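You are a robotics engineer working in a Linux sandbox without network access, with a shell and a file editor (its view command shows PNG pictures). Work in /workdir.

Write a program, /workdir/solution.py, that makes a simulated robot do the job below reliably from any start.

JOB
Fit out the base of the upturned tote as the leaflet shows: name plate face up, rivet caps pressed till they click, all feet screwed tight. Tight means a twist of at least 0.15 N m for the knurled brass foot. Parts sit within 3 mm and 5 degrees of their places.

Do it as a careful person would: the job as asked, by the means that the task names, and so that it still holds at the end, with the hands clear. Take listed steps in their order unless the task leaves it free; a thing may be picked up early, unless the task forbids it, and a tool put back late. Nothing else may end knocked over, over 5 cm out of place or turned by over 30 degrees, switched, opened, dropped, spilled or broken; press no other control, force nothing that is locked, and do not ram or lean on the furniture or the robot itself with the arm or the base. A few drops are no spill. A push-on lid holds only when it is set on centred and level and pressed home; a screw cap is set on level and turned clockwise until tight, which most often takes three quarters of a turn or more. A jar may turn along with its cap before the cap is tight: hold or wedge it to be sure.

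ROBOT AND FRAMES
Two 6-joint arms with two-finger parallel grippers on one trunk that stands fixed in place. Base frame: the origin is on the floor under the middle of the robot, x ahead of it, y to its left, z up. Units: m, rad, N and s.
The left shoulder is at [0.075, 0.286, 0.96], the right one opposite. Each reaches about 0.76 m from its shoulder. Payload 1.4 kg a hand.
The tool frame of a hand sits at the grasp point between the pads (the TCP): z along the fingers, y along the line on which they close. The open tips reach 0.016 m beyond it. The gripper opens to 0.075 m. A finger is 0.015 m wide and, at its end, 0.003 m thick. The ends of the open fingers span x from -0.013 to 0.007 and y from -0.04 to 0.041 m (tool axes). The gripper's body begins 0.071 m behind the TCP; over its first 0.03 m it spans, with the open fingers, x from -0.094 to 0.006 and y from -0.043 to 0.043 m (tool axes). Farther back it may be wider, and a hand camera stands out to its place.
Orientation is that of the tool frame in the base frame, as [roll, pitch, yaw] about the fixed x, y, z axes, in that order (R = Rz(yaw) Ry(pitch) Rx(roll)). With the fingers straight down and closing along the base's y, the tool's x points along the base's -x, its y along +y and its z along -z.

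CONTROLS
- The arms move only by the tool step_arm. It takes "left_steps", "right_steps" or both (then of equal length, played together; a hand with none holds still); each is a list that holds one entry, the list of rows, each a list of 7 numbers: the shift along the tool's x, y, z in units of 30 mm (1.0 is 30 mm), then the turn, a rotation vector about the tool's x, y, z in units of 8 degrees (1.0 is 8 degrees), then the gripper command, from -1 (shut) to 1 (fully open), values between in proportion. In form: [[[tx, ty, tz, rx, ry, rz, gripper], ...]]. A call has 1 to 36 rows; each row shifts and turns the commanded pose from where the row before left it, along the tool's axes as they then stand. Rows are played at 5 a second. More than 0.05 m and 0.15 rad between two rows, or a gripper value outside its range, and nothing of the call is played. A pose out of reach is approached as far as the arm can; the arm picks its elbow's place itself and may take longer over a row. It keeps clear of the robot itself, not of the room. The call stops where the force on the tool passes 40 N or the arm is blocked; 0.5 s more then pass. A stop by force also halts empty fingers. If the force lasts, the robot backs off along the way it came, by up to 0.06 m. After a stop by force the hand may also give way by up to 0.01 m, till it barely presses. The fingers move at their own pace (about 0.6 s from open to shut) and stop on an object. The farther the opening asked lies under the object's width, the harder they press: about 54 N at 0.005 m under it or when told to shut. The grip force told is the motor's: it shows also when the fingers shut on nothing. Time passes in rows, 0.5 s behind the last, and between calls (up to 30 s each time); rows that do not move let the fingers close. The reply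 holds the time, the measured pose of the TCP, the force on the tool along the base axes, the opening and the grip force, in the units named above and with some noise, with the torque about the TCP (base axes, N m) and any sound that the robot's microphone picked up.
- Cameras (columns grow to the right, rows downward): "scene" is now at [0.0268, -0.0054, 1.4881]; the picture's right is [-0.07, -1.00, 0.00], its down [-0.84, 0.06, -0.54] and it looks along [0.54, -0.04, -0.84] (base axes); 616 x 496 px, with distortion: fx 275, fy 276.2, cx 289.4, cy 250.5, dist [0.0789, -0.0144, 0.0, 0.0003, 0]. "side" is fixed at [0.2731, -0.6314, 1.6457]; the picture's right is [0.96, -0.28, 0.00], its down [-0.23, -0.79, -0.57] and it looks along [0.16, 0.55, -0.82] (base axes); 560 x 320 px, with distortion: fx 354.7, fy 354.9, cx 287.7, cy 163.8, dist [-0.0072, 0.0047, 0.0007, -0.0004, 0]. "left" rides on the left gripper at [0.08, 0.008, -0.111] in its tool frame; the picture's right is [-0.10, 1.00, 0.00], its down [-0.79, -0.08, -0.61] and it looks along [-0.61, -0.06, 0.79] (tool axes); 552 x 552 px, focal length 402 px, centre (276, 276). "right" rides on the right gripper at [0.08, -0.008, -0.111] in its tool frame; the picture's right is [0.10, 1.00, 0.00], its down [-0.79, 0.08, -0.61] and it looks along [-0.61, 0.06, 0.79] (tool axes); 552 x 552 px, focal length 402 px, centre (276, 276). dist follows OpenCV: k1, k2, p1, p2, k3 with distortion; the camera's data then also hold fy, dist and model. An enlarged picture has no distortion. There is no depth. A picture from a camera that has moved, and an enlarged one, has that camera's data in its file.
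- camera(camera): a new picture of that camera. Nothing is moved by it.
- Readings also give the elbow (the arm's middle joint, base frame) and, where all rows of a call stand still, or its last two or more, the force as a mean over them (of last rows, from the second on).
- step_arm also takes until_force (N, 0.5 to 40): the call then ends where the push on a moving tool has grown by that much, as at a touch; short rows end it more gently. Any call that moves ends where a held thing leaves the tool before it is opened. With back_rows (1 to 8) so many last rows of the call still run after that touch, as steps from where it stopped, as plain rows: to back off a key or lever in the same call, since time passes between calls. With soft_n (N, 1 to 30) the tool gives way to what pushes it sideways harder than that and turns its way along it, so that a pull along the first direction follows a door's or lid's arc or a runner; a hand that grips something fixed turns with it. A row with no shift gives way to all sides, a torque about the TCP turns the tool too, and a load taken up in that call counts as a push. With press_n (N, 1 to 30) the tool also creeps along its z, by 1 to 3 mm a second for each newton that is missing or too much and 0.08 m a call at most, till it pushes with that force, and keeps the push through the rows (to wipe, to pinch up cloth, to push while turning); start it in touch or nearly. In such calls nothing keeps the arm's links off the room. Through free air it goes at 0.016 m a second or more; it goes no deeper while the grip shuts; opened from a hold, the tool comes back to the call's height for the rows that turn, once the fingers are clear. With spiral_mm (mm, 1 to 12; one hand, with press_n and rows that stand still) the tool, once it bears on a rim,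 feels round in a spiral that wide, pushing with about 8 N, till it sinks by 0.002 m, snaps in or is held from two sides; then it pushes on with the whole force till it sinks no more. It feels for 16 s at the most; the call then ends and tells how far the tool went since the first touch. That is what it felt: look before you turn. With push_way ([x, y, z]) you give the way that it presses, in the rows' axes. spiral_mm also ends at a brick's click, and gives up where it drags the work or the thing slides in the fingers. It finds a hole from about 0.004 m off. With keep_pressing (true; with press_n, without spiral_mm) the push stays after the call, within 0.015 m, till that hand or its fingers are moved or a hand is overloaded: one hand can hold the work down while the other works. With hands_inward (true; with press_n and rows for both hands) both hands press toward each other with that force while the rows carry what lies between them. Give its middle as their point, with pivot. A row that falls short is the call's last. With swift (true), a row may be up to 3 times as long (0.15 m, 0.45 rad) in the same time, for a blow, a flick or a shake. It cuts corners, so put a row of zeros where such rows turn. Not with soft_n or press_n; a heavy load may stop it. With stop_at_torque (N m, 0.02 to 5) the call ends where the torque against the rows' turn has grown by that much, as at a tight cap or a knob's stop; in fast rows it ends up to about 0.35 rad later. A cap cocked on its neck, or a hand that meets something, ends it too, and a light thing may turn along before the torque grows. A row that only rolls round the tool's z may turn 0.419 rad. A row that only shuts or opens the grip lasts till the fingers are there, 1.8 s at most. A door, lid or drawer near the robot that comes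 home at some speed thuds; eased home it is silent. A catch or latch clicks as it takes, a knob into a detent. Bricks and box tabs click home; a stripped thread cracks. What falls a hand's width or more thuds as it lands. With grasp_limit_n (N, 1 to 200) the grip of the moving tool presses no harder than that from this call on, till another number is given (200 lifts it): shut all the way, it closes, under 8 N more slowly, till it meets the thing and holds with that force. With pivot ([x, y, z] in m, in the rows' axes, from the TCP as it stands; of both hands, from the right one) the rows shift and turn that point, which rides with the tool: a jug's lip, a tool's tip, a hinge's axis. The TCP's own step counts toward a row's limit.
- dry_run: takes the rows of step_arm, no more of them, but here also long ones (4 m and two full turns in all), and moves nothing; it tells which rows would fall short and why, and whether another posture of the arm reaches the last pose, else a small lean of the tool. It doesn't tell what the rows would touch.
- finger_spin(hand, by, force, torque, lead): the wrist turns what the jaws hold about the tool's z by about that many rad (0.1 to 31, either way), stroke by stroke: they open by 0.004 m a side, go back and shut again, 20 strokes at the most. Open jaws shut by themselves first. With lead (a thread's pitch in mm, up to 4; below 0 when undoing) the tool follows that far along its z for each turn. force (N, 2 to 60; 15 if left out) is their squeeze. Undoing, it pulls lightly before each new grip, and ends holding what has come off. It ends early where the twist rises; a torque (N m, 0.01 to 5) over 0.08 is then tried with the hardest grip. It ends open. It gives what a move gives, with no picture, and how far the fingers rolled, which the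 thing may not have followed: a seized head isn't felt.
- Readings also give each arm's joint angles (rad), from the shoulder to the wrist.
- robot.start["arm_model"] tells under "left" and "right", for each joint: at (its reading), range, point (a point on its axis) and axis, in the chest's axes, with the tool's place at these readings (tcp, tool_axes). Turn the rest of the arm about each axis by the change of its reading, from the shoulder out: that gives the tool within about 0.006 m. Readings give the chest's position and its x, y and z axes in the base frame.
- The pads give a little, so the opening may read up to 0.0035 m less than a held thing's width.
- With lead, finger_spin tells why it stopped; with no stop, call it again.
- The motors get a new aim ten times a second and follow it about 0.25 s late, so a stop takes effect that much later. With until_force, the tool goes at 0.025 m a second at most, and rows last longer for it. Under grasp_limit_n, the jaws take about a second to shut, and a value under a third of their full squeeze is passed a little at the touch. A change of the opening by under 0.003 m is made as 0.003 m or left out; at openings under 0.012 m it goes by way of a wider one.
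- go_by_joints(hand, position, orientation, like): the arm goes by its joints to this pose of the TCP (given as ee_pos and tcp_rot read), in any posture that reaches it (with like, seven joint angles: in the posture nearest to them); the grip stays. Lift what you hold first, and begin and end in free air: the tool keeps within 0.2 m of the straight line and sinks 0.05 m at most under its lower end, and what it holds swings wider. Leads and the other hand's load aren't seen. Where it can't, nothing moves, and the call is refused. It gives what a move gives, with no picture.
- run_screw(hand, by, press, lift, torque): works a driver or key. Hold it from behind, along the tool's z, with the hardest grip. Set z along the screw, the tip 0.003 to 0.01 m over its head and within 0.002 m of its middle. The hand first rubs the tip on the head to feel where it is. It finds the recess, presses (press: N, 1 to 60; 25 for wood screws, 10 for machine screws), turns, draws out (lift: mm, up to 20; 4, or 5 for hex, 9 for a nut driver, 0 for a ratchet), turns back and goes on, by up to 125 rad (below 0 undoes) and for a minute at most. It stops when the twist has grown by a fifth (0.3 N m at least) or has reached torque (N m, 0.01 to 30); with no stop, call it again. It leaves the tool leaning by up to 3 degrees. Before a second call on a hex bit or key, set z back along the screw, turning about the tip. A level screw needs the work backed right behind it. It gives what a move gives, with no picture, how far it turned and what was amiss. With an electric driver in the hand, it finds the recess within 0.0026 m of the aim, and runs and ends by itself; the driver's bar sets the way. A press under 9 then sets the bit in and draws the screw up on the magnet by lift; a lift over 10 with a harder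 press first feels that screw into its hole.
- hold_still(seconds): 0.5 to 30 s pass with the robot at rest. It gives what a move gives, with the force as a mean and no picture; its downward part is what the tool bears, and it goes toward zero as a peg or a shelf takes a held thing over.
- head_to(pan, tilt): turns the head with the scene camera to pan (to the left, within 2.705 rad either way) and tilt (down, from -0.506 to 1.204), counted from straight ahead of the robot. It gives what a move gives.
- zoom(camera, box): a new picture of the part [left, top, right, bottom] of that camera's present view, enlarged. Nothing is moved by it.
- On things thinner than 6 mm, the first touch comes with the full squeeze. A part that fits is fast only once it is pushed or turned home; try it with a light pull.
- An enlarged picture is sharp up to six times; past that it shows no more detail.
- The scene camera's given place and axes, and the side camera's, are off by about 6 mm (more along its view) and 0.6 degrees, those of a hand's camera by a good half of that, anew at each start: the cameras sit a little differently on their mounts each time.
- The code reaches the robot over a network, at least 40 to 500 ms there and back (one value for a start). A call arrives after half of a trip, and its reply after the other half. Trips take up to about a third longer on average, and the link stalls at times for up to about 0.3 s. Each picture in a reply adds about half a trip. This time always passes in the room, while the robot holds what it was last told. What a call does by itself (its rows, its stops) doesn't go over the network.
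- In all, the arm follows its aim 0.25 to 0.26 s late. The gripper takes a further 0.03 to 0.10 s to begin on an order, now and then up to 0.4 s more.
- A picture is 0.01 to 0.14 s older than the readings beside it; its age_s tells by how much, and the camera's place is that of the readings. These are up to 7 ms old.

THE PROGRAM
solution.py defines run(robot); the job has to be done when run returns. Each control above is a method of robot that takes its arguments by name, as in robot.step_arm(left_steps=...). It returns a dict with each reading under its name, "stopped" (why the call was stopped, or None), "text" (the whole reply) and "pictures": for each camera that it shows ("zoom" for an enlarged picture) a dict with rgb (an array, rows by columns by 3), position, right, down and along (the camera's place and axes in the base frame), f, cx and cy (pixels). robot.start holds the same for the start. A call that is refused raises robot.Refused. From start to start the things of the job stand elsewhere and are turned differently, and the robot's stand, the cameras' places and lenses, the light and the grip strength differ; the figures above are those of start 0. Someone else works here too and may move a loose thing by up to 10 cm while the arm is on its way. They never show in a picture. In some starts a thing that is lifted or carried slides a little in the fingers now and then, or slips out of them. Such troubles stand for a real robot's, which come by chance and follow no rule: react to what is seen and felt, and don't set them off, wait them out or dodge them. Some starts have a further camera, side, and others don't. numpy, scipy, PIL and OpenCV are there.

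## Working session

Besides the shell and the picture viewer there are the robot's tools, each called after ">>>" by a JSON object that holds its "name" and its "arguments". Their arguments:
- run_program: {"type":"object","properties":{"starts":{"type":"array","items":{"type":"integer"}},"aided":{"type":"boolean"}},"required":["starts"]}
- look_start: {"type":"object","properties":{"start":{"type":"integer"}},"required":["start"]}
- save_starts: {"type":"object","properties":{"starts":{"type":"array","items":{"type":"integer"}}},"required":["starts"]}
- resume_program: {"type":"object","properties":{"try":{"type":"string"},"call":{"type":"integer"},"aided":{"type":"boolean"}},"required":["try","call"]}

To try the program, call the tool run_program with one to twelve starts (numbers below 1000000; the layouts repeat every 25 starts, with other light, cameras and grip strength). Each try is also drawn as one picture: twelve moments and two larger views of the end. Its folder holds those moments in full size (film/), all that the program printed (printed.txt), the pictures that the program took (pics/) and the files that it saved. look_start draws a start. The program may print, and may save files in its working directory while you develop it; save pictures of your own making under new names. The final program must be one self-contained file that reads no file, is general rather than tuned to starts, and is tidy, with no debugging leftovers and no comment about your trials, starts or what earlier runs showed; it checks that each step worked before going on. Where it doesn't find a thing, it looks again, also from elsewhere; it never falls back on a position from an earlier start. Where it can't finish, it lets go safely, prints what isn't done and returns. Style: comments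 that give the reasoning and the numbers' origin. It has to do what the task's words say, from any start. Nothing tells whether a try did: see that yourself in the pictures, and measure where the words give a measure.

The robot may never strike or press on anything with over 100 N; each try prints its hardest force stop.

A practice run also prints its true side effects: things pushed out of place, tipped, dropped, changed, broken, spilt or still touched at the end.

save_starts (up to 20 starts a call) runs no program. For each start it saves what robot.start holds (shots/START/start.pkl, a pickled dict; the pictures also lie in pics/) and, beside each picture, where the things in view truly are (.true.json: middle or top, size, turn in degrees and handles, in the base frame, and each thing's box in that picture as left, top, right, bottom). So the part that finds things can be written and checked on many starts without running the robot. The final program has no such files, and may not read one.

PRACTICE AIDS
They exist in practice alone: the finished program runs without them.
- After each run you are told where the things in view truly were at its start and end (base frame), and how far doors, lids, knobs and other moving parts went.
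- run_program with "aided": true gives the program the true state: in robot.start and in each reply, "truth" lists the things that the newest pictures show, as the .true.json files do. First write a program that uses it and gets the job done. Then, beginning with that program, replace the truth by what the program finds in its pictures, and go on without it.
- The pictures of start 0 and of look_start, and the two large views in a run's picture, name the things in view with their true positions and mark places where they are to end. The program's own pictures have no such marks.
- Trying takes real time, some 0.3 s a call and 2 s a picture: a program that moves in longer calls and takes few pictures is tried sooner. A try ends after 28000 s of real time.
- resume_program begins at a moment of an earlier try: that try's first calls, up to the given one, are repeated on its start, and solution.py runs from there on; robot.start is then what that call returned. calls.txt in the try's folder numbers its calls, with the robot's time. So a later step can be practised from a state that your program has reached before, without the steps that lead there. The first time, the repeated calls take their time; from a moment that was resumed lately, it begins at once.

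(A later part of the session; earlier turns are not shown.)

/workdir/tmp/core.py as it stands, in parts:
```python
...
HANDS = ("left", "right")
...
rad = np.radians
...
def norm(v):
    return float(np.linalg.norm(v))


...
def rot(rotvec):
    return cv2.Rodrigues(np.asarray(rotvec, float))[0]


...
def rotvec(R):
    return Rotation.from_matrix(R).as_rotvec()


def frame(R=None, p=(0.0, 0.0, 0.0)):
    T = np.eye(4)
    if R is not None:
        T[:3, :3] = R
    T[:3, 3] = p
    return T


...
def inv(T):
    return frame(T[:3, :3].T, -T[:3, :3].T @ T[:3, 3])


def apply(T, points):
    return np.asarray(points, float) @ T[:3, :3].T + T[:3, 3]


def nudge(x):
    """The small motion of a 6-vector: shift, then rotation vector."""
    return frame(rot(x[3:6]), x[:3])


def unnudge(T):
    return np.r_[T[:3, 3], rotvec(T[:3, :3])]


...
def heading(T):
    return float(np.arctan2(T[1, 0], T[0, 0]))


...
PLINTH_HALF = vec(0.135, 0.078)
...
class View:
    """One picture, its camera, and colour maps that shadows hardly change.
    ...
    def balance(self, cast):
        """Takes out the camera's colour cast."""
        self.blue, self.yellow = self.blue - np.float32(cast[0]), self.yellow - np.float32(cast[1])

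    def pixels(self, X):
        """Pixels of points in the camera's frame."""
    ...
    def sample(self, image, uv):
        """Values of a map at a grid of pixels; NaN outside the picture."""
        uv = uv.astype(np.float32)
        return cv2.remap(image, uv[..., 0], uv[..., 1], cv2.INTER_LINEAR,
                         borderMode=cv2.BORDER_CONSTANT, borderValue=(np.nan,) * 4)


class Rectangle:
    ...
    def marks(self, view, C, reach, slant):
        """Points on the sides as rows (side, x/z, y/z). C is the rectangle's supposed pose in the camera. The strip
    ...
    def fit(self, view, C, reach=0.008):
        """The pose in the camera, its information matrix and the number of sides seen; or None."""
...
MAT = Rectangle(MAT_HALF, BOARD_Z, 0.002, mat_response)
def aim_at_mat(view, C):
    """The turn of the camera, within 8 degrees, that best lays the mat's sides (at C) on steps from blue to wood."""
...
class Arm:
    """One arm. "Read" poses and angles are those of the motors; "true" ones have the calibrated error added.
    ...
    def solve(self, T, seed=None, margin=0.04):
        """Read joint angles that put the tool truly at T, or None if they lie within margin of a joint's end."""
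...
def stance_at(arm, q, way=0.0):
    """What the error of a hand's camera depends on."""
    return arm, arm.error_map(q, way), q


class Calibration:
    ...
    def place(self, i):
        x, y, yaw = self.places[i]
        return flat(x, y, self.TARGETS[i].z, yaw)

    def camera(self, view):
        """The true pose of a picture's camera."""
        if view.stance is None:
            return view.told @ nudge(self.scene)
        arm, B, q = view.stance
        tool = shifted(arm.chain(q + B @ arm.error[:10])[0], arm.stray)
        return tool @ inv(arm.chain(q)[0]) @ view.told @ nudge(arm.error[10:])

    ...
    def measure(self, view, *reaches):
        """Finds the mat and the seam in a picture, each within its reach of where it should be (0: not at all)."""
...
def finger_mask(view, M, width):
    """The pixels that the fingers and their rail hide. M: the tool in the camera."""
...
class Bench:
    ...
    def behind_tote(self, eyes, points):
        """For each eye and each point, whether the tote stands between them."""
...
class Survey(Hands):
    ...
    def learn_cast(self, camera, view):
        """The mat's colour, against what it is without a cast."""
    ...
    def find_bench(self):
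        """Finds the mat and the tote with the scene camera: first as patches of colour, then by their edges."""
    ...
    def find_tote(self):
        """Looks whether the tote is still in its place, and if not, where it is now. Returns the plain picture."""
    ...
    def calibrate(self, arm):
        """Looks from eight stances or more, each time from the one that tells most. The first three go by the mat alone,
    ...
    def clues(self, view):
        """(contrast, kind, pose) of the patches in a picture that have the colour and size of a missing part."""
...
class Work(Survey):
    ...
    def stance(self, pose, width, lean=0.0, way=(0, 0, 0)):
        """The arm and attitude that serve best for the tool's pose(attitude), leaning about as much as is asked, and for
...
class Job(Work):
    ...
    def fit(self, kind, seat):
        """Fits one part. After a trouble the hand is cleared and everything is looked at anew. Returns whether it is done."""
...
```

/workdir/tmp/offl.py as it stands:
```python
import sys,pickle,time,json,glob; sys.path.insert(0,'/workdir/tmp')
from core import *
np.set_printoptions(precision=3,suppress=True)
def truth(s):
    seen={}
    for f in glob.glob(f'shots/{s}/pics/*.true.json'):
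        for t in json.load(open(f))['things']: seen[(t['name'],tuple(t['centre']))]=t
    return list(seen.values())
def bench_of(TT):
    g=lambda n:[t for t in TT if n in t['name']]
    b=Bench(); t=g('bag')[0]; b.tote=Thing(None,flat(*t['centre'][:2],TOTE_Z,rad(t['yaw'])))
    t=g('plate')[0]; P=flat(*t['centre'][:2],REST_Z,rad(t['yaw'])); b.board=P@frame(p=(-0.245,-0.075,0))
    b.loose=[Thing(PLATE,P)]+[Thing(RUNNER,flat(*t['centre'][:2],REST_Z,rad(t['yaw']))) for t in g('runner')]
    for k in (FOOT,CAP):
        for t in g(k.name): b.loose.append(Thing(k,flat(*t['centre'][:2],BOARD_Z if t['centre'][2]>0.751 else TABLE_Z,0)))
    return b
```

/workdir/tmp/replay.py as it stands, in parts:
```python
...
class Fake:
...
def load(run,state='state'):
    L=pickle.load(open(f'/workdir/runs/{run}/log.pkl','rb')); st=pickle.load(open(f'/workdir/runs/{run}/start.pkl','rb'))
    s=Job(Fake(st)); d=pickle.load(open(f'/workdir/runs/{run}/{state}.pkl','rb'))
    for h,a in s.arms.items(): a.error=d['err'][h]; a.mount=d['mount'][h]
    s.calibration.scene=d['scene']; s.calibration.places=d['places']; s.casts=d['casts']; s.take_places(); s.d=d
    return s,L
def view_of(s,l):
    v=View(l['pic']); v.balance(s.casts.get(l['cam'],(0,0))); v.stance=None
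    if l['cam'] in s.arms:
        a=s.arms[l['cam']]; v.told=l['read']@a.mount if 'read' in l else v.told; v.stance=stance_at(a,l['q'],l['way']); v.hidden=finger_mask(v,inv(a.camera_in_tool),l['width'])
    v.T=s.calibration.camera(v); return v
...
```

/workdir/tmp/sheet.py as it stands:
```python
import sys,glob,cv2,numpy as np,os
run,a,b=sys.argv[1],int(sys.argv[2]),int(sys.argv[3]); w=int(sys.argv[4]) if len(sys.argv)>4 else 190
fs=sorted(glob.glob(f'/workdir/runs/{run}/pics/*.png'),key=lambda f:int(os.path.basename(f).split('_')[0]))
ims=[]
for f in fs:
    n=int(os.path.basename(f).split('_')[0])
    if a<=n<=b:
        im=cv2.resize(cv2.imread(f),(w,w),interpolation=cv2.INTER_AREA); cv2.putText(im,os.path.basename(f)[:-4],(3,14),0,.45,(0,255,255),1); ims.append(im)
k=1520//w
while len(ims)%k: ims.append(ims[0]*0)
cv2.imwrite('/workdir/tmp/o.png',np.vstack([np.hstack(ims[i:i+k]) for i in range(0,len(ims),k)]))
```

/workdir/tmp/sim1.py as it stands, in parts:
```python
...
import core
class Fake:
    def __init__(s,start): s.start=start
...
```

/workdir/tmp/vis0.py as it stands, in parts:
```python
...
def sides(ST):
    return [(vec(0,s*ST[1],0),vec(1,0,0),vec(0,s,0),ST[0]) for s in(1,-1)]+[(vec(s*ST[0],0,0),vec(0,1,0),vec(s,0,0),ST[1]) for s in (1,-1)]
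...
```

>>> {"name": "run_program", "arguments": {"starts": [13,11], "aided": true}}

```text
start 13: the program ran to its end; ended at 291 s after 100 calls; force stops 0; side effects: none; picture: runs/051_start13/film.png
truly, at the start (base frame, m): upturned tote bag middle [0.564, -0.044, 0.818], turned 79.0 degrees; leather runner middle [0.437, 0.255, 0.759], turned -90.0 degrees; leather runner middle [0.503, 0.255, 0.759], turned -90.0 degrees; brass name plate middle [0.5, -0.245, 0.758], turned -90.0 degrees; rivet cap middle [0.418, -0.182, 0.754], turned -97.0 degrees; rivet cap middle [0.422, -0.27, 0.754], turned 110.0 degrees; knurled brass foot middle [0.56, 0.199, 0.757], turned -149.0 degrees; knurled brass foot middle [0.366, 0.235, 0.757], turned -140.0 degrees; knurled brass foot middle [0.278, -0.149, 0.757], turned -116.0 degrees; knurled brass foot middle [0.521, -0.325, 0.757], turned -12.0 degrees; tote job board middle [0.425, 0.0, 0.748], turned -90.0 degrees
truly, at the end (base frame, m): upturned tote bag middle [0.564, -0.044, 0.818], turned 79.0 degrees; leather runner middle [0.437, 0.255, 0.759], turned -90.0 degrees; leather runner middle [0.503, 0.255, 0.759], turned -90.0 degrees; brass name plate middle [0.5, -0.245, 0.758], turned -90.0 degrees; rivet cap middle [0.418, -0.182, 0.754], turned -97.0 degrees; rivet cap middle [0.422, -0.27, 0.754], turned 110.0 degrees; knurled brass foot middle [0.56, 0.199, 0.757], turned -149.0 degrees; knurled brass foot middle [0.366, 0.235, 0.757], turned -140.0 degrees; knurled brass foot middle [0.278, -0.149, 0.757], turned -116.0 degrees; knurled brass foot middle [0.521, -0.325, 0.757], turned -12.0 degrees; tote job board middle [0.425, 0.0, 0.748], turned -90.0 degrees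; tote leaflet middle [0.783, -0.073, 0.873], turned -89.0 degrees
7 bench [(0, 4), (1, 4)] [[422.0, 14.0, -1570.8], [561.6, -34.9, -1764.8]]
11 view 0 [(0, 3)] False 35.2
14 view 1 [(0, 3)] False 21.0
17 view 2 [(0, 3)] False 14.8
20 view 3 [(0, 3), (1, 2)] True 17.2
23 view 4 [(0, 1), (1, 4)] False 11.8
26 view 5 [(1, 3)] False 7.9
29 view 6 [(0, 1), (1, 3)] False 7.5
32 view 7 [(0, 3)] False 7.2
37 view 0 [(0, 3)] False 36.6
40 view 1 [(0, 3)] False 19.2
43 view 2 [(0, 2)] True 14.2
46 view 3 [(0, 2), (1, 2)] False 11.2
49 view 4 [(0, 1)] False 8.3
52 view 5 [(0, 2), (1, 3)] False 7.8
55 view 6 [(0, 1), (1, 2)] False 6.3
58 view 7 [(0, 3), (1, 1)] False 5.9
58 off [-0.0013  0.0042  0.    ] 0.009049687159080843
kept state at call 58
board [0.4221 0.003 ] -89.71003275945611 tote [ 0.5627 -0.0398] -100.48149111987092 casts {'scene': (np.float32(0.029321909), np.float32(-0.007962652)), 'left': (np.float32(-0.053115085), np.float32(-0.0015993752)), 'right': (np.float32(-0.049139783), np.float32(-0.005300209))} scene [ 0.003   0.0032 -0.0048  0.0044  0.0047 -0.014 ]
66 inspect plate right 0.91 [497.8, -246.1, 757.0] 0
70 inspect runner left 0.97 [432.4, 262.0, 757.0] 0
73 inspect runner left 1.06 [497.9, 262.3, 757.0] 0
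76 inspect foot left 1.24 [362.4, 238.7, 749.0] 0
80 inspect foot right 1.13 [275.3, -144.0, 749.0] 0
85 inspect cap left 0.82 [422.5, -183.0, 749.0] 0
90 inspect cap right 1.16 [416.1, -179.6, 749.0] 0
93 inspect foot right 1.21 [518.1, -325.8, 749.0] 0
96 inspect cap right 1.2 [418.7, -268.4, 749.0] 0
100 inspect foot left 1.21 [556.3, 205.3, 749.0] 0
kept found at call 100
MISSING [] calls 100 [('plate', 5, 0), ('runner', 4, 0), ('runner', 4, 0), ('foot', 1, 0), ('foot', 4, 0), ('cap', 2, 0), ('foot', 6, 0), ('cap', 4, 0), ('foot', 2, 0)]

start 11: the program ran to its end; ended at 265 s after 101 calls; force stops 0; side effects: none; picture: runs/051_start11/film.png
truly, at the start (base frame, m): upturned tote bag middle [0.51, -0.168, 0.818], turned 82.0 degrees; leather runner middle [0.492, 0.127, 0.759], turned -89.0 degrees; leather runner middle [0.558, 0.128, 0.759], turned -89.0 degrees; brass name plate middle [0.562, -0.371, 0.758], turned -89.0 degrees; rivet cap middle [0.309, -0.366, 0.745], turned -145.0 degrees; rivet cap middle [0.549, -0.478, 0.754], turned -2.0 degrees; knurled brass foot middle [0.411, 0.187, 0.757], turned 78.0 degrees; knurled brass foot middle [0.391, 0.111, 0.757], turned -94.0 degrees; knurled brass foot middle [0.6, -0.374, 0.757], turned -2.0 degrees; knurled brass foot middle [0.463, -0.473, 0.757], turned 132.0 degrees
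truly, at the end (base frame, m): upturned tote bag middle [0.51, -0.168, 0.818], turned 82.0 degrees; leather runner middle [0.492, 0.127, 0.759], turned -89.0 degrees; leather runner middle [0.558, 0.128, 0.759], turned -89.0 degrees; brass name plate middle [0.562, -0.371, 0.758], turned -89.0 degrees; rivet cap middle [0.309, -0.366, 0.745], turned -145.0 degrees; rivet cap middle [0.549, -0.478, 0.754], turned -2.0 degrees; knurled brass foot middle [0.411, 0.187, 0.757], turned 78.0 degrees; knurled brass foot middle [0.391, 0.111, 0.757], turned -94.0 degrees; knurled brass foot middle [0.6, -0.374, 0.757], turned -2.0 degrees; knurled brass foot middle [0.463, -0.473, 0.757], turned 132.0 degrees; tote job board middle [0.484, -0.128, 0.748], turned -89.0 degrees; tote leaflet middle [0.787, -0.16, 0.873], turned -92.0 degrees
10 bench [(0, 4), (1, 4)] [[478.0, -134.0, -1570.8], [508.5, -177.4, -1723.3]]
15 view 0 [(0, 3)] False 36.8
19 view 1 [(0, 3)] False 21.1
22 view 2 [(0, 2)] False 13.9
25 view 3 [(0, 2)] False 17.9
28 view 4 [(0, 3)] False 16.5
31 view 5 [(0, 2)] True 15.6
34 view 6 [(0, 2)] True 9.1
37 view 7 [(0, 3), (1, 3)] False 8.8
42 view 0 [(0, 3)] True 36.7
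45 view 1 [(0, 3)] True 13.9
48 view 2 [(0, 3)] False 8.5
51 view 3 [(0, 1), (1, 4)] False 10.7
54 view 4 [(0, 3), (1, 3)] False 7.9
57 view 5 [(0, 2), (1, 4)] False 6.6
60 view 6 [(0, 3), (1, 2)] False 5.9
63 view 7 [(0, 2), (1, 3)] False 5.6
63 off [0.0022 0.0015 0.    ] 0.005578806120708727
kept state at call 63
board [ 0.4838 -0.1268] -88.57042325810573 tote [ 0.5122 -0.1665] -97.68035795456166 casts {'scene': (np.float32(-0.05401744), np.float32(-0.0038597323)), 'left': (np.float32(-0.06134641), np.float32(-0.00607476)), 'right': (np.float32(0.021855265), np.float32(0.02373644))} scene [-0.0019 -0.0017 -0.0031 -0.0027 -0.0085 -0.0172]
71 inspect runner left 1.13 [489.7, 129.5, 757.0] 0
74 inspect runner left 1.22 [556.6, 133.2, 757.0] 0
79 inspect cap right 1.2 [310.8, -367.4, 740.0] 0
82 inspect plate right 0.99 [560.5, -372.8, 757.0] 0
86 inspect foot left 1.23 [406.6, 189.2, 749.0] 0
90 inspect cap right 1.35 [548.4, -478.9, 749.0] 0
94 inspect foot left 1.19 [387.7, 110.5, 749.0] 0
98 inspect foot right 1.23 [464.5, -474.3, 749.0] 0
101 inspect foot right 1.24 [600.4, -373.6, 749.0] 0
kept found at call 101
MISSING [] calls 101 [('runner', 3, 0), ('runner', 4, 0), ('cap', 2, 0), ('plate', 6, 0), ('foot', 5, 0), ('cap', 5, 0), ('foot', 4, 0), ('foot', 3, 0), ('foot', 3, 0)]
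```

```bash
cd /workdir && python3 tmp/sheet.py 050_start13 3 85 300; sed -n 1,90p runs/050_start13/calls.txt | awk '{printf "%s:%s ",$1,substr($4,1,4)}'
```

```text
1:step 2:step 3:head 4:came 5:zoom 6:zoom 7:zoom 8:step 9:step 10:hold 11:came 12:step 13:hold 14:came 15:step 16:hold 17:came 18:step 19:hold 20:came 21:step 22:hold 23:came 24:step 25:hold 26:came 27:step 28:hold 29:came 30:step 31:hold 32:came 33:step 34:hold 35:came 36:step 37:step 38:step 39:hold 40:came 41:step 42:hold 43:came 44:step 45:hold 46:came 47:step 48:hold 49:came 50:step 51:hold 52:came 53:step 54:hold 55:came 56:step 57:hold 58:came 59:step 60:hold 61:came 62:step 63:head 64:came 65:zoom 66:zoom 67:step 68:step 69:came 70:step 71:step 72:step 73:came 74:step 75:step 76:step 77:came 78:step 79:step 80:step 81:zoom 82:step 83:step 84:step 85:zoom 86:step 87:step 88:step 89:zoom 90:step 
```

View /workdir/tmp/o.png

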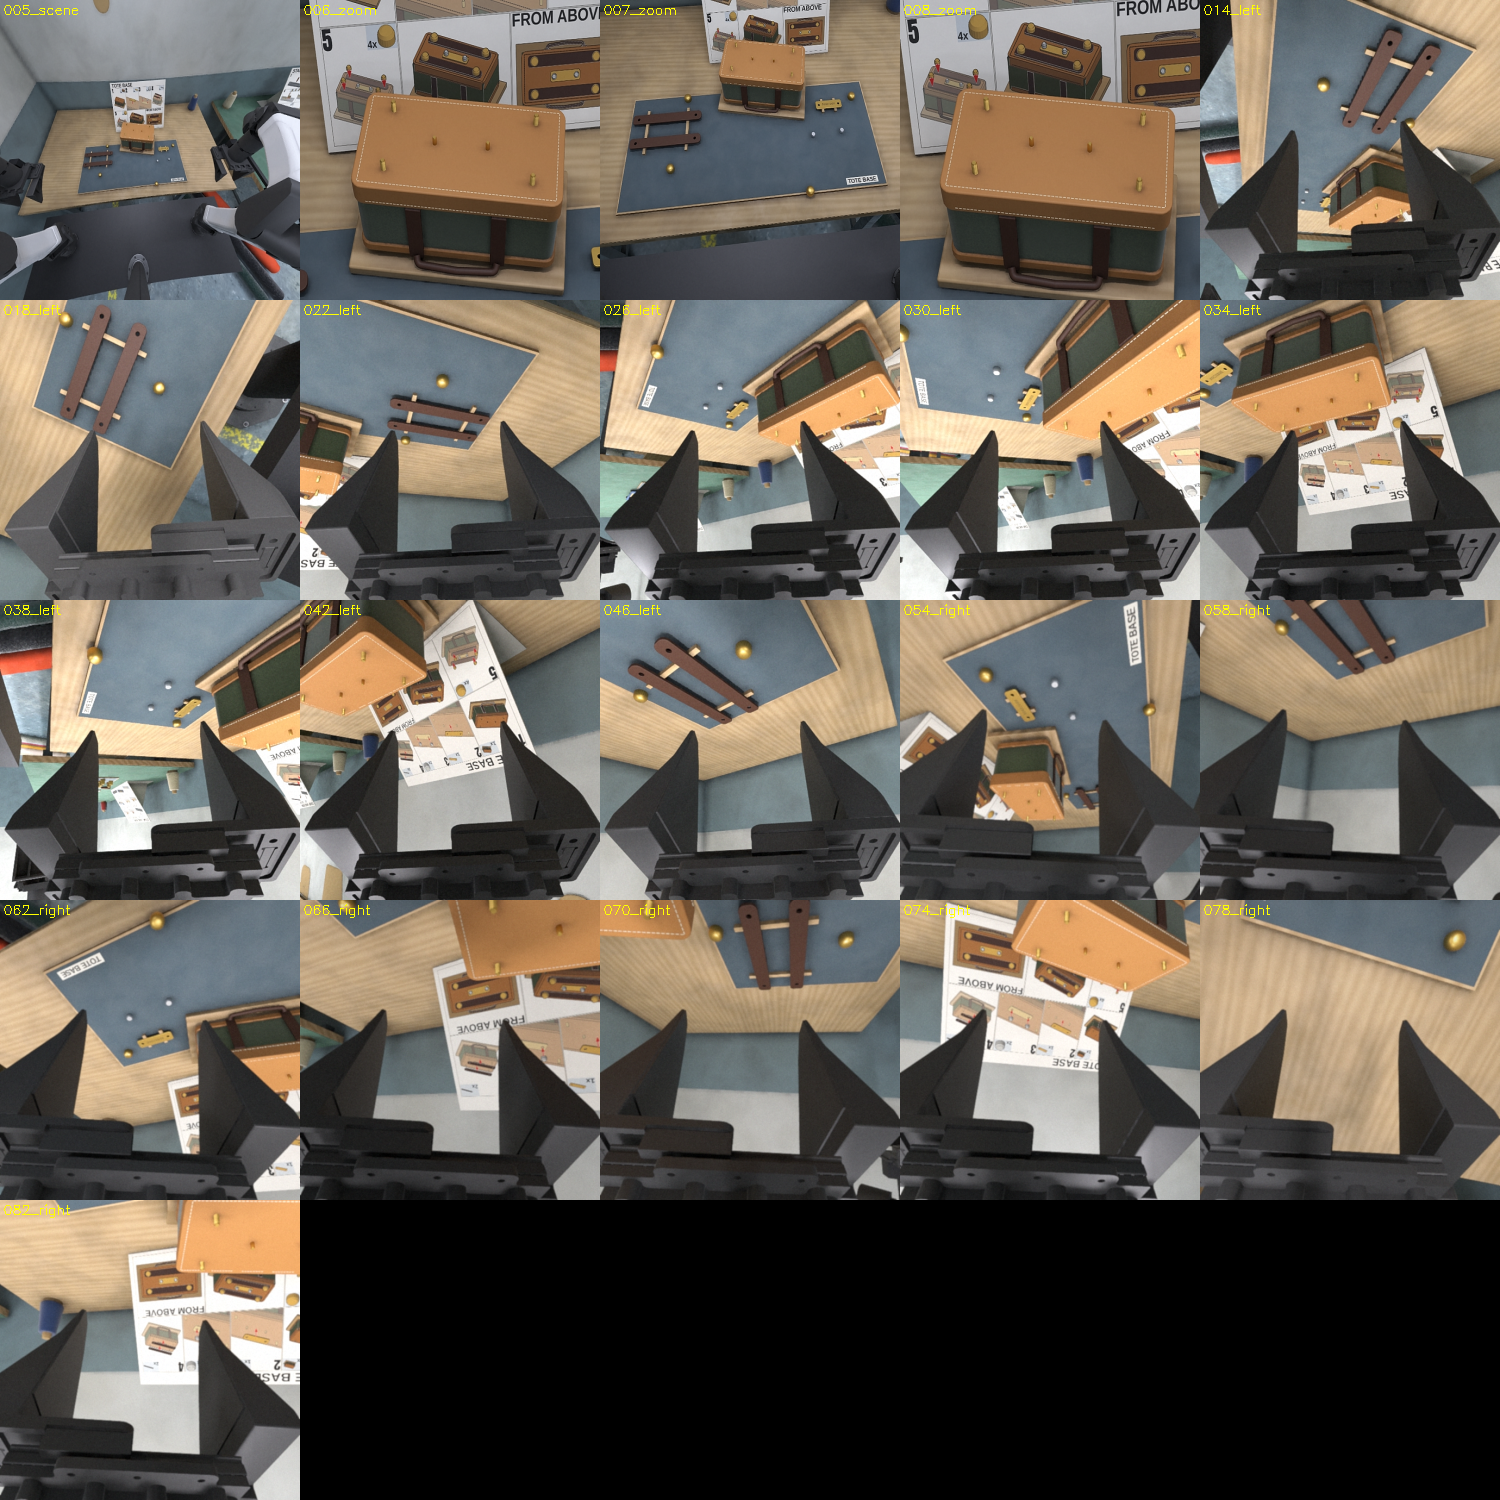

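```bash
cd /workdir && cat > tmp/rp2.py <<'EOF'
"""Replays a final run's survey from its saved pictures (joint angles by IK from the told camera poses)."""
import sys,glob,json,os; sys.path.insert(0,'/workdir/tmp')
from replay import *
def pics(run):
    out=[]
    for f in sorted(glob.glob(f'/workdir/runs/{run}/pics/*.png'),key=lambda f:int(os.path.basename(f).split('_')[0])):
        n,cam=os.path.basename(f)[:-4].split('_'); d=json.load(open(f[:-4]+'.json')) ; d['file']=f; out.append((int(n),cam,d))
    return out
def pic(d): return dict(d,rgb=cv2.imread(d['file'])[...,::-1].copy())
class R(Job):
    def note(s,*w): print(s.last,*[(x*1000).round(1).tolist() if isinstance(x,np.ndarray) else x for x in w])
    def park(s,arm): pass
    def call(s,*a,**k): pass
    def jaws(s,arm,w,**k): arm.width=w
    def travel(s,arm,q): pass
    def viewpoints(s,arm): return [(None,np.eye(16),np.eye(16))]*20
    def make(s,d,camera):
        v=View(pic(d)); v.balance(s.casts.get(camera,(0,0))); v.stance=None
        if camera in s.arms:
            a=s.arms[camera]; e=a.error; a.error=0*e; 
            T=v.told if 'zoom' not in d['file'] else v.told
            q=a.solve(T@inv(a.mount),margin=-0.2); a.error=e
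            a.way=float(np.sign(q[0]-a.q[0])); a.q=q; a.read=T@inv(a.mount)
            v.stance=stance_at(a,q,a.way); v.hidden=finger_mask(v,inv(a.camera_in_tool),a.width)
        v.T=s.calibration.camera(v); v.board=s.bench.board; return v
    def look(s,camera,box=None):
        n,cam,d=s.P.pop(0); s.last=n
        assert cam==camera or cam=='zoom',(n,cam,camera)
        return s.make(d,camera)
def survey(run,twin):
    s=R(Fake(pickle.load(open(f'/workdir/runs/{twin}/start.pkl','rb')))); s.P=[p for p in pics(run) if p[0]>0]
    s.find_bench()
    for a in s.arms.values():
        try: s.calibrate(a)
        except AssertionError as e: print('ended',e)
        while s.P[0][1]==a.hand: print('left over',s.P.pop(0)[0])
        print(a.hand,np.degrees(a.error[:10]).round(2),(a.error[10:13]*1000).round(1),np.degrees(a.error[13:]).round(2))
    return s
if __name__=='__main__':
    s=survey(*sys.argv[1:3]); b=s.bench
    print('board',b.board[:2,3],np.degrees(heading(b.board)),'tote',b.tote.T[:2,3],np.degrees(heading(b.tote.T)),s.casts,s.calibration.scene)
    d=pickle.load(open(f'runs/{sys.argv[2]}/found.pkl','rb'))
    for h,e in d['err'].items(): print('twin',h,np.degrees(e[:10]).round(2),(e[10:13]*1000).round(1),np.degrees(e[13:]).round(2))
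    w=s.find_tote(); v=s.look('scene',1); print('tote',b.tote.T[:2,3],np.degrees(heading(b.tote.T)))
    for c,k,T in sorted(s.clues(v),key=lambda c:-c[0])[:18]: print(round(float(c),2),k.name,T[:3,3])
EOF
python3 tmp/rp2.py 050_start13 051_start13
```

```text
Traceback (most recent call last):
  File "/workdir/tmp/rp2.py", line 40, in <module>
    s=survey(*sys.argv[1:3]); b=s.bench
  File "/workdir/tmp/rp2.py", line 31, in survey
    s=R(Fake(pickle.load(open(f'/workdir/runs/{twin}/start.pkl','rb')))); s.P=[p for p in pics(run) if p[0]>0]
  File "/workdir/tmp/core.py", line 2107, in __init__
    self.troubles = Trouble, robot.Refused, ValueError, cv2.error   # the last two: a fit to a picture that shows too little
                             ^^^^^^^^^^^^^
AttributeError: 'Fake' object has no attribute 'Refused'
```

```bash
cd /workdir && sed -i 's/^class Fake:/class Fake:\n    Refused=KeyError/' tmp/replay.py tmp/sim1.py && python3 tmp/rp2.py 050_start13 051_start13
```

```text
8 bench [(0, 4), (1, 4)] [[422.0, 14.0, -1570.8], [561.6, -34.9, -1764.8]]
14 view 0 [(0, 2)] False 0.0
18 view 1 [(0, 3)] False 0.0
22 view 2 [(0, 3)] False 0.0
26 view 3 [(0, 1)] False 0.0
30 view 4 [(0, 1)] True 0.0
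34 view 5 [(0, 1), (1, 1)] False 0.0
38 view 6 [] False 0.0
42 view 7 [(0, 1), (1, 1)] False 0.0
left over 46
left [ -1.71  -0.55   8.89  -6.49 -10.95   0.17  -0.18  -0.16  -1.45  -0.11] [ 3.5 -4.9 -9.8] [-1.9  -0.34  0.06]
54 view 0 [(0, 3)] False 0.0
58 view 1 [(0, 2)] True 0.0
62 view 2 [(0, 3)] False 0.0
66 view 3 [(0, 2), (1, 2)] False 0.0
70 view 4 [(0, 3), (1, 2)] True 0.0
74 view 5 [(1, 3)] False 0.0
78 view 6 [(0, 1)] False 0.0
82 view 7 [(1, 2)] True 0.0
right [-1.07  0.22 -2.07  1.   -0.42  0.73  0.05  0.3  -0.15 -0.16] [4.  4.4 4.7] [-0.45 -0.28 -0.13]
board [ 0.427 -0.001] -90.75632795836853 tote [ 0.568 -0.049] -101.60761788243632 {'scene': (np.float32(0.029321909), np.float32(-0.007962652)), 'left': (np.float32(-0.053570986), np.float32(-0.0015920214)), 'right': (np.float32(-0.05092621), np.float32(-0.00565752))} [ 0.001 -0.001 -0.002  0.004  0.015  0.002]
twin left [-0.68  0.28 -0.37  1.32  0.41 -0.07 -0.01  0.04  0.5  -0.15] [  0.9  -0.7 -10.1] [-0.35  0.54  0.23]
twin right [-0.15  0.93 -1.52  1.41 -0.28  0.52 -0.    0.09  0.26 -0.09] [3.5 4.1 4.6] [-0.55 -0.14  0.04]
tote [ 0.567 -0.048] -101.6337070490079
0.79 plate [ 0.499 -0.252  0.758]
0.79 runner [0.508 0.255 0.759]
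0.79 runner [0.442 0.255 0.759]
0.72 foot [0.37  0.235 0.757]
0.69 foot [ 0.275 -0.15   0.757]
0.65 cap [ 0.419 -0.186  0.754]
0.64 cap [ 0.424 -0.275  0.754]
0.62 foot [ 0.518 -0.33   0.757]
0.54 foot [0.565 0.195 0.757]
0.33 cap [ 0.291 -0.266  0.754]
0.33 cap [ 0.291 -0.29   0.754]
0.33 cap [ 0.29  -0.314  0.754]
0.33 cap [ 0.29  -0.338  0.754]
```

```bash
cd /workdir && cat > tmp/rp3.py <<'EOF'
import sys; sys.path.insert(0,'/workdir/tmp')
from rp2 import *
s=R(Fake(pickle.load(open('/workdir/runs/051_start13/start.pkl','rb')))); s.P=[p for p in pics('050_start13') if p[0]>0]
s.find_bench(); ims=[]
def rect(im,v,C,col):
    for side,*p in MAT.points:
        u=v.pixels(apply(C,p)); 
        if abs(u).max()<3000: cv2.circle(im,(int(u[0]),int(u[1])),1,col,-1)
for k in range(3):
    v=s.look('left'); s.learn_cast('left',v); im=v.rgb[...,::-1].copy()
    C=inv(v.T)@s.calibration.place(0); A=aim_at_mat(v,C); rect(im,v,C,(0,0,255)); rect(im,v,A@C,(0,255,255))
    f=MAT.fit(v,A@C,0.025); rect(im,v,f[0],(0,255,0)); print(np.degrees(rotvec(A[:3,:3])),f[2],unnudge(f[0]@inv(C)))
    for win in (0.025,0.008,0.002): print('  ',win,np.bincount(MAT.marks(v,A@C if win>0.01 else f[0],win,win/0.368*.8)[:,0].astype(int),minlength=4))
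    ims.append(im)
cv2.imwrite('tmp/o.png',np.hstack(ims))
EOF
python3 tmp/rp3.py
```

```text
8 bench [(0, 4), (1, 4)] [[422.0, 14.0, -1570.8], [561.6, -34.9, -1764.8]]
[ 8.1 -0.3  7. ] 2 [-0.01   0.011 -0.009  0.186  0.025  0.115]
   0.025 [30 32  0  0]
   0.008 [27 35  0  0]
   0.002 [26 35  0  0]
[ 1.1  1.1 -1.4] 3 [ 0.006 -0.003  0.013  0.013 -0.008  0.004]
   0.025 [13 25  0 18]
   0.008 [13 26  0 18]
   0.002 [13 26  0 18]
[ 1.1 -1.  -4.2] 3 [-0.004 -0.004  0.008  0.019 -0.019 -0.009]
   0.025 [13 18  0 18]
   0.008 [14 19  0 19]
   0.002 [14 19  0 19]
```

View /workdir/tmp/o.png

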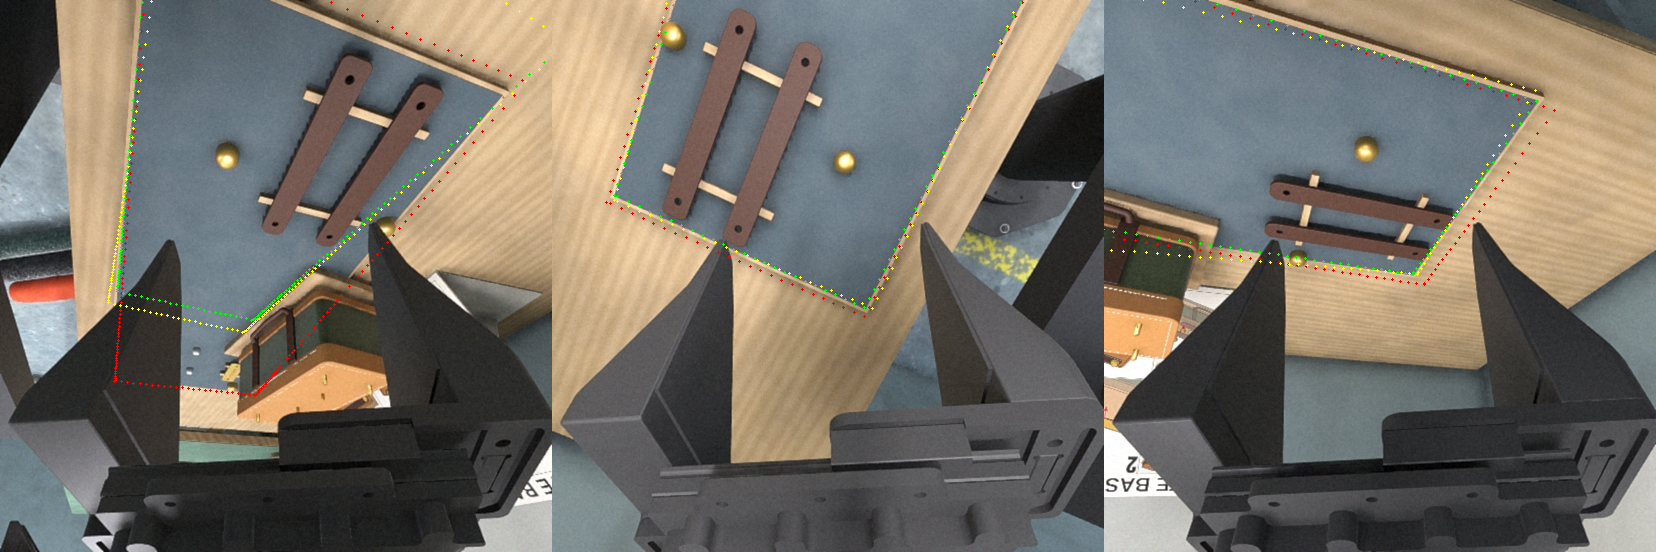

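```bash
cd /workdir && cat > tmp/cal5.py <<'EOF'
import sys,glob; sys.path.insert(0,'/workdir/tmp')
from replay import *
def aim2(view,C,keep,wt):
    P=MAT.points[keep]
    inner, outer = (apply(C, [p + by * MAT.sides[int(side)][2] for side, *p in P]) for by in (-0.012, 0.012))
    blue = cv2.GaussianBlur(np.clip(view.blue, -0.3, 0.1), (0, 0), view.f / 150) + np.where(view.hidden, np.nan, 0).astype(np.float32)
    turns = rad(np.array(list(itertools.product(np.arange(-8, 8.1, 0.7), np.arange(-8, 8.1, 0.7), np.arange(-7, 7.1, 1.4)))))
    R = Rotation.from_rotvec(turns).as_matrix().transpose(0, 2, 1)
    w=(0.35/np.linalg.norm(inner,axis=1))**wt
    score = np.nansum(w*(view.sample(blue, view.pixels(inner @ R)) - view.sample(blue, view.pixels(outer @ R))), 1)
    return frame(rot(turns[np.argmax(score - 60 * (turns ** 2).sum(1))]))
rng=np.random.default_rng(0); tot=np.zeros((3,3),int)
for run in sys.argv[1:]:
    s,L=load(run,'state'); b=s.bench; res=np.zeros((3,3),int)
    for h in HANDS:
        for l in [l for l in L if l['cam']==h][:3]:
            v=view_of(s,l); C0=inv(v.T)@b.board; pts=apply(b.board,MAT.points[:,1:])
            keep=~b.behind_tote(v.T[None,:3,3],pts)[0]&(np.abs(apply(inv(b.tote.T),pts)[:,:2])>PLINTH_HALF+0.012).any(1)
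            for t in range(3):
                C=nudge(np.r_[rng.normal(size=3)*0.008,rng.normal(size=3)*rad(2.5)])@C0
                for m,(k,wt) in enumerate([(keep|True,0),(keep,0),(keep,1)]):
                    f=MAT.fit(v,aim2(v,C,k,wt)@C,0.025)
                    if f is None: res[m,1]+=1; continue
                    d=unnudge(C0@inv(f[0])); chi=np.sqrt(d@f[1]@d)
                    res[m,0 if chi<15 else 2]+=1
    tot+=res; print(run,res.tolist(),flush=True)
print('total ok/none/wrong',tot.tolist())
EOF
(python3 tmp/cal5.py 051_start13 051_start11 049_start8 049_start3 047_start5 046_start1 > tmp/a.txt & python3 tmp/cal5.py 045_start2 044_start0 042_start9 039_start4 039_start10 036_start6 036_start7 > tmp/b.txt; wait; cat tmp/a.txt tmp/b.txt)
```

```text
051_start13 [[13, 0, 5], [14, 0, 4], [14, 0, 4]]
051_start11 [[18, 0, 0], [18, 0, 0], [18, 0, 0]]
049_start8 [[18, 0, 0], [18, 0, 0], [18, 0, 0]]
049_start3 [[18, 0, 0], [18, 0, 0], [18, 0, 0]]
047_start5 [[15, 0, 3], [15, 0, 3], [15, 0, 3]]
046_start1 [[18, 0, 0], [18, 0, 0], [18, 0, 0]]
total ok/none/wrong [[100, 0, 8], [101, 0, 7], [101, 0, 7]]
045_start2 [[18, 0, 0], [18, 0, 0], [18, 0, 0]]
044_start0 [[18, 0, 0], [18, 0, 0], [18, 0, 0]]
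042_start9 [[17, 0, 1], [17, 0, 1], [17, 0, 1]]
039_start4 [[13, 0, 5], [14, 0, 4], [14, 0, 4]]
039_start10 [[18, 0, 0], [18, 0, 0], [18, 0, 0]]
036_start6 [[18, 0, 0], [18, 0, 0], [18, 0, 0]]
036_start7 [[18, 0, 0], [18, 0, 0], [18, 0, 0]]
total ok/none/wrong [[120, 0, 6], [121, 0, 5], [121, 0, 5]]
```

```bash
cd /workdir && cat > tmp/cal6.py <<'EOF'
import sys; runs=sys.argv[1:]; sys.argv=sys.argv[:1]; exec(open('/workdir/tmp/cal5.py').read())
ims=[]
def rect(im,v,C,col):
    for side,*p in MAT.points:
        u=v.pixels(apply(C,p))
        if abs(u).max()<3000: cv2.circle(im,(int(u[0]),int(u[1])),2,col,-1)
for run in runs:
    s,L=load(run,'state'); b=s.bench
    for h in HANDS:
        for l in [l for l in L if l['cam']==h][:3]:
            v=view_of(s,l); C0=inv(v.T)@b.board; pts=apply(b.board,MAT.points[:,1:]); shown=False
            keep=~b.behind_tote(v.T[None,:3,3],pts)[0]&(np.abs(apply(inv(b.tote.T),pts)[:,:2])>PLINTH_HALF+0.012).any(1)
            for t in range(4):
                C=nudge(np.r_[rng.normal(size=3)*0.008,rng.normal(size=3)*rad(2.5)])@C0
                A=aim2(v,C,keep,0)@C; f=MAT.fit(v,A,0.025); d=unnudge(C0@inv(f[0])); chi=np.sqrt(d@f[1]@d)
                if chi>15:
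                    print(run,l['n'],round(chi),f[2],(d[:3]*1000).round(),np.degrees(d[3:]).round(1))
                    if not shown:
                        im=v.rgb[...,::-1].copy(); rect(im,v,C0,(0,0,255)); rect(im,v,A,(0,255,255)); rect(im,v,f[0],(0,255,0)); ims.append(im); shown=True
while len(ims)%3: ims.append(ims[0]*0)
cv2.imwrite('tmp/o.png',np.vstack([np.hstack(ims[i:i+3]) for i in range(0,len(ims),3)]))
EOF
python3 tmp/cal6.py 051_start13 047_start5 039_start4 042_start9
```

```text
total ok/none/wrong [[0, 0, 0], [0, 0, 0], [0, 0, 0]]
051_start13 37 15 3 [-3. -5. -2.] [-0.8  0.1  0.5]
051_start13 37 15 3 [-3. -5. -2.] [-0.8  0.1  0.5]
051_start13 37 15 3 [-3. -4. -2.] [-0.8  0.1  0.5]
047_start5 14 102 3 [ 7. 52. 19.] [0.  0.4 0.2]
047_start5 14 102 3 [ 7. 52. 19.] [0.  0.4 0.2]
039_start4 17 24 3 [ 3. -5.  8.] [-0.5 -0.2 -0.4]
039_start4 38 15 3 [-4. -2.  2.] [-0.7  0.2  0.5]
039_start4 38 15 3 [-4. -2.  2.] [-0.7  0.2  0.5]
039_start4 38 16 3 [-4. -2.  2.] [-0.7  0.3  0.5]
039_start4 38 15 3 [-3. -2.  2.] [-0.7  0.2  0.5]
```

View /workdir/tmp/o.png

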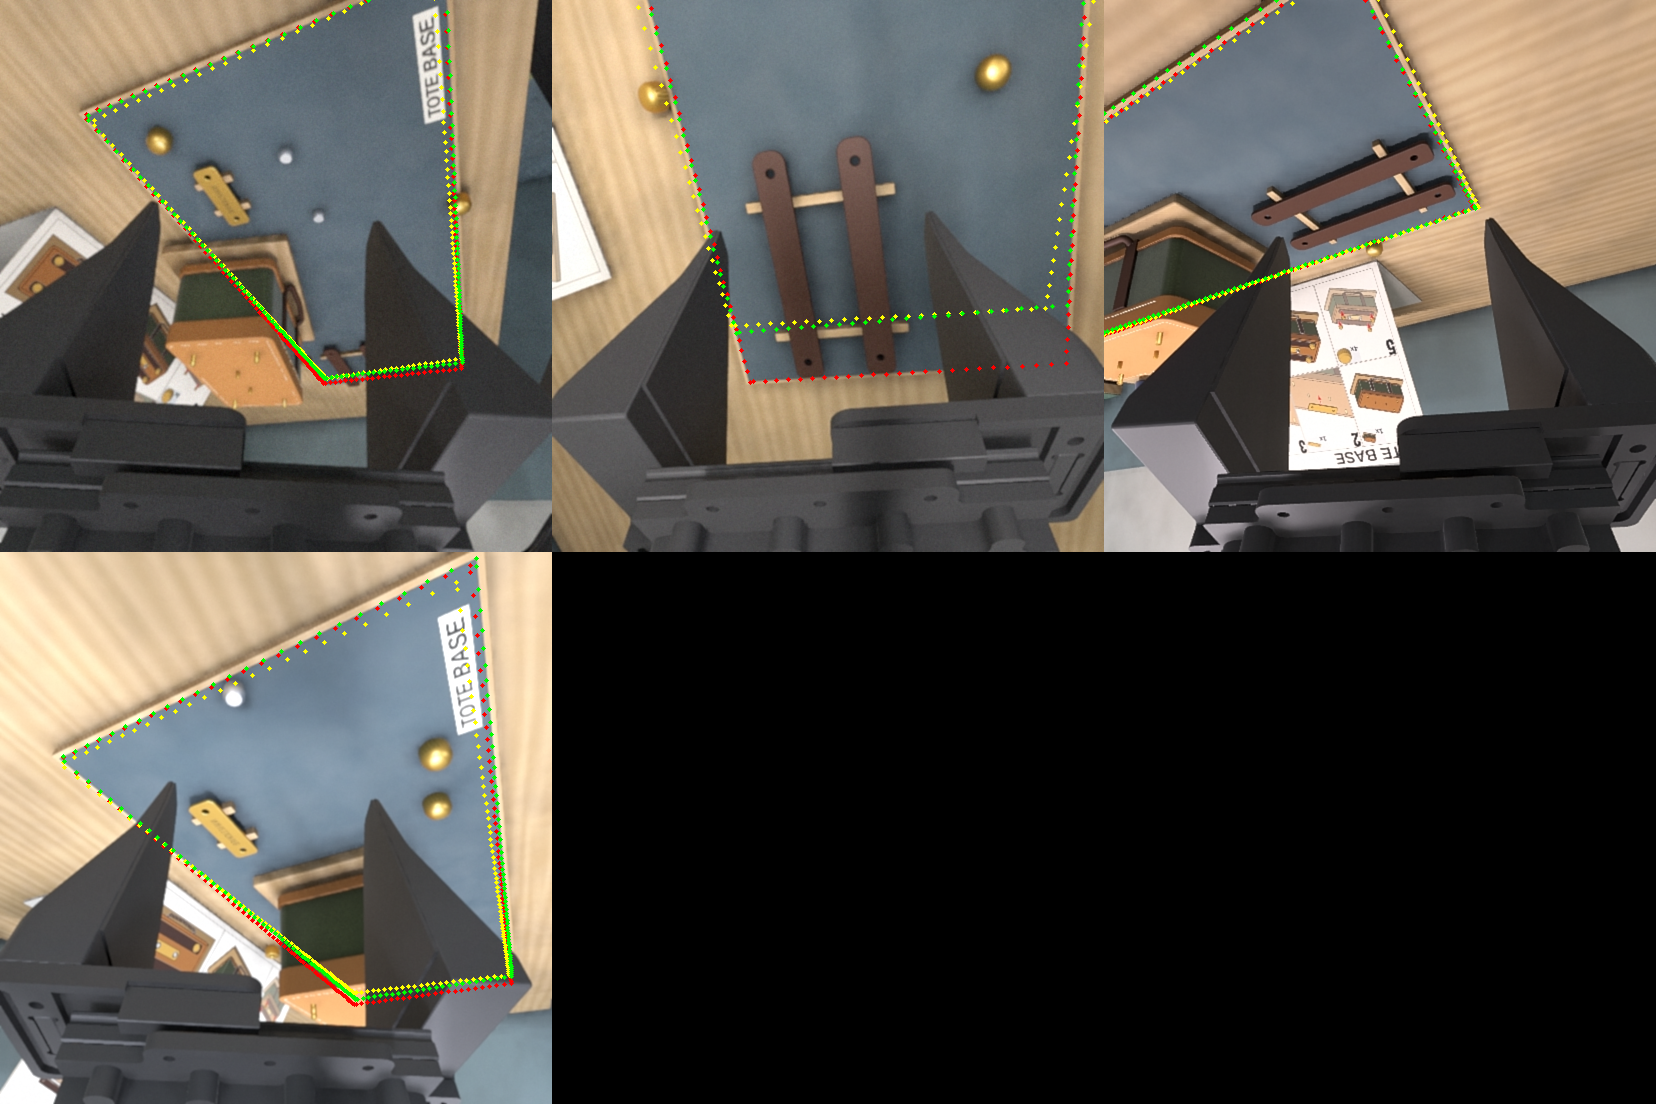

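```bash
cd /workdir && cat > tmp/cal7.py <<'EOF'
import sys; sys.path.insert(0,'/workdir/tmp')
from rp2 import *
def rate(s,h,views):
    c=s.calibration; mis=[]; sides=0
    for v in views:
        c.measure(v,0.006,0.004)
        for i,C,I,n in v.fits:
            d=unnudge(inv(v.T)@c.place(i)@inv(C)); m=np.sqrt(d@I@d); mis.append(round(m)); sides+=n*(m<8)
    return f"{h[0]} chi {norm((s.arms[h].error-Arm.PRIOR)/Arm.SPREAD):.1f} sides/view {sides/len(views):.2f} {sorted(mis)[-4:]}"
for run in sys.argv[1:]:
    if run=='bad':
        R.note=lambda *a:None
        s=survey('050_start13','051_start13'); print(run,[rate(s,h,[v for v in s.calibration.views if v.stance and v.stance[0].hand==h]) for h in HANDS]); continue
    s,L=load(run,'state'); n=int([l for l in open(f'runs/{run}/printed.txt') if l.startswith('kept state')][0].split()[-1])
    print(run,[rate(s,h,[view_of(s,l) for l in L if l['cam']==h and l['n']<=n]) for h in HANDS],flush=True)
EOF
(python3 tmp/cal7.py bad 051_start13 051_start11 049_start8 049_start3 047_start5 046_start1 > tmp/a.txt & python3 tmp/cal7.py 045_start2 044_start0 042_start9 039_start4 039_start10 036_start6 036_start7 048_start8 048_start3 > tmp/b.txt; wait; cat tmp/a.txt tmp/b.txt | grep chi)
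```

```text
bad ['l chi 10.0 sides/view 0.38 [1, 4, 65]', 'r chi 3.2 sides/view 3.00 [4, 4, 7, 7]']
051_start13 ['l chi 3.0 sides/view 3.62 [5, 5, 6, 6]', 'r chi 2.9 sides/view 2.50 [4, 7, 8, 9]']
051_start11 ['l chi 2.5 sides/view 2.88 [5, 5, 6, 6]', 'r chi 2.2 sides/view 5.00 [4, 4, 4, 5]']
049_start8 ['l chi 1.7 sides/view 2.75 [4, 5, 5, 5]', 'r chi 2.1 sides/view 3.00 [5, 5, 5, 5]']
049_start3 ['l chi 4.0 sides/view 4.12 [5, 5, 5, 6]', 'r chi 3.0 sides/view 3.62 [4, 4, 5, 6]']
047_start5 ['l chi 2.9 sides/view 3.12 [4, 4, 5, 6]', 'r chi 3.8 sides/view 5.12 [5, 5, 5, 5]']
046_start1 ['l chi 2.7 sides/view 3.38 [4, 5, 6, 8]', 'r chi 2.6 sides/view 2.86 [6, 7, 8, 20]']
045_start2 ['l chi 5.0 sides/view 2.75 [4, 7, 8, 12]', 'r chi 4.1 sides/view 4.00 [4, 4, 5, 7]']
044_start0 ['l chi 3.0 sides/view 3.50 [3, 4, 5, 6]', 'r chi 1.9 sides/view 4.38 [4, 4, 5, 7]']
042_start9 ['l chi 2.6 sides/view 3.00 [4, 5, 5, 6]', 'r chi 2.8 sides/view 4.38 [5, 5, 6, 6]']
039_start4 ['l chi 2.3 sides/view 3.50 [3, 6, 7, 10]', 'r chi 2.8 sides/view 4.88 [5, 6, 8, 15]']
039_start10 ['l chi 3.2 sides/view 3.62 [3, 3, 5, 8]', 'r chi 2.3 sides/view 3.57 [4, 4, 5, 9]']
036_start6 ['l chi 2.8 sides/view 3.75 [3, 4, 4, 5]', 'r chi 3.0 sides/view 4.00 [3, 4, 5, 8]']
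036_start7 ['l chi 2.9 sides/view 3.88 [4, 4, 6, 8]', 'r chi 2.6 sides/view 3.88 [4, 4, 7, 9]']
048_start8 ['l chi 2.0 sides/view 2.88 [3, 3, 5, 7]', 'r chi 2.5 sides/view 2.79 [4, 5, 5, 6]']
048_start3 ['l chi 4.2 sides/view 4.12 [5, 5, 5, 6]', 'r chi 2.9 sides/view 3.62 [3, 5, 5, 6]']
```

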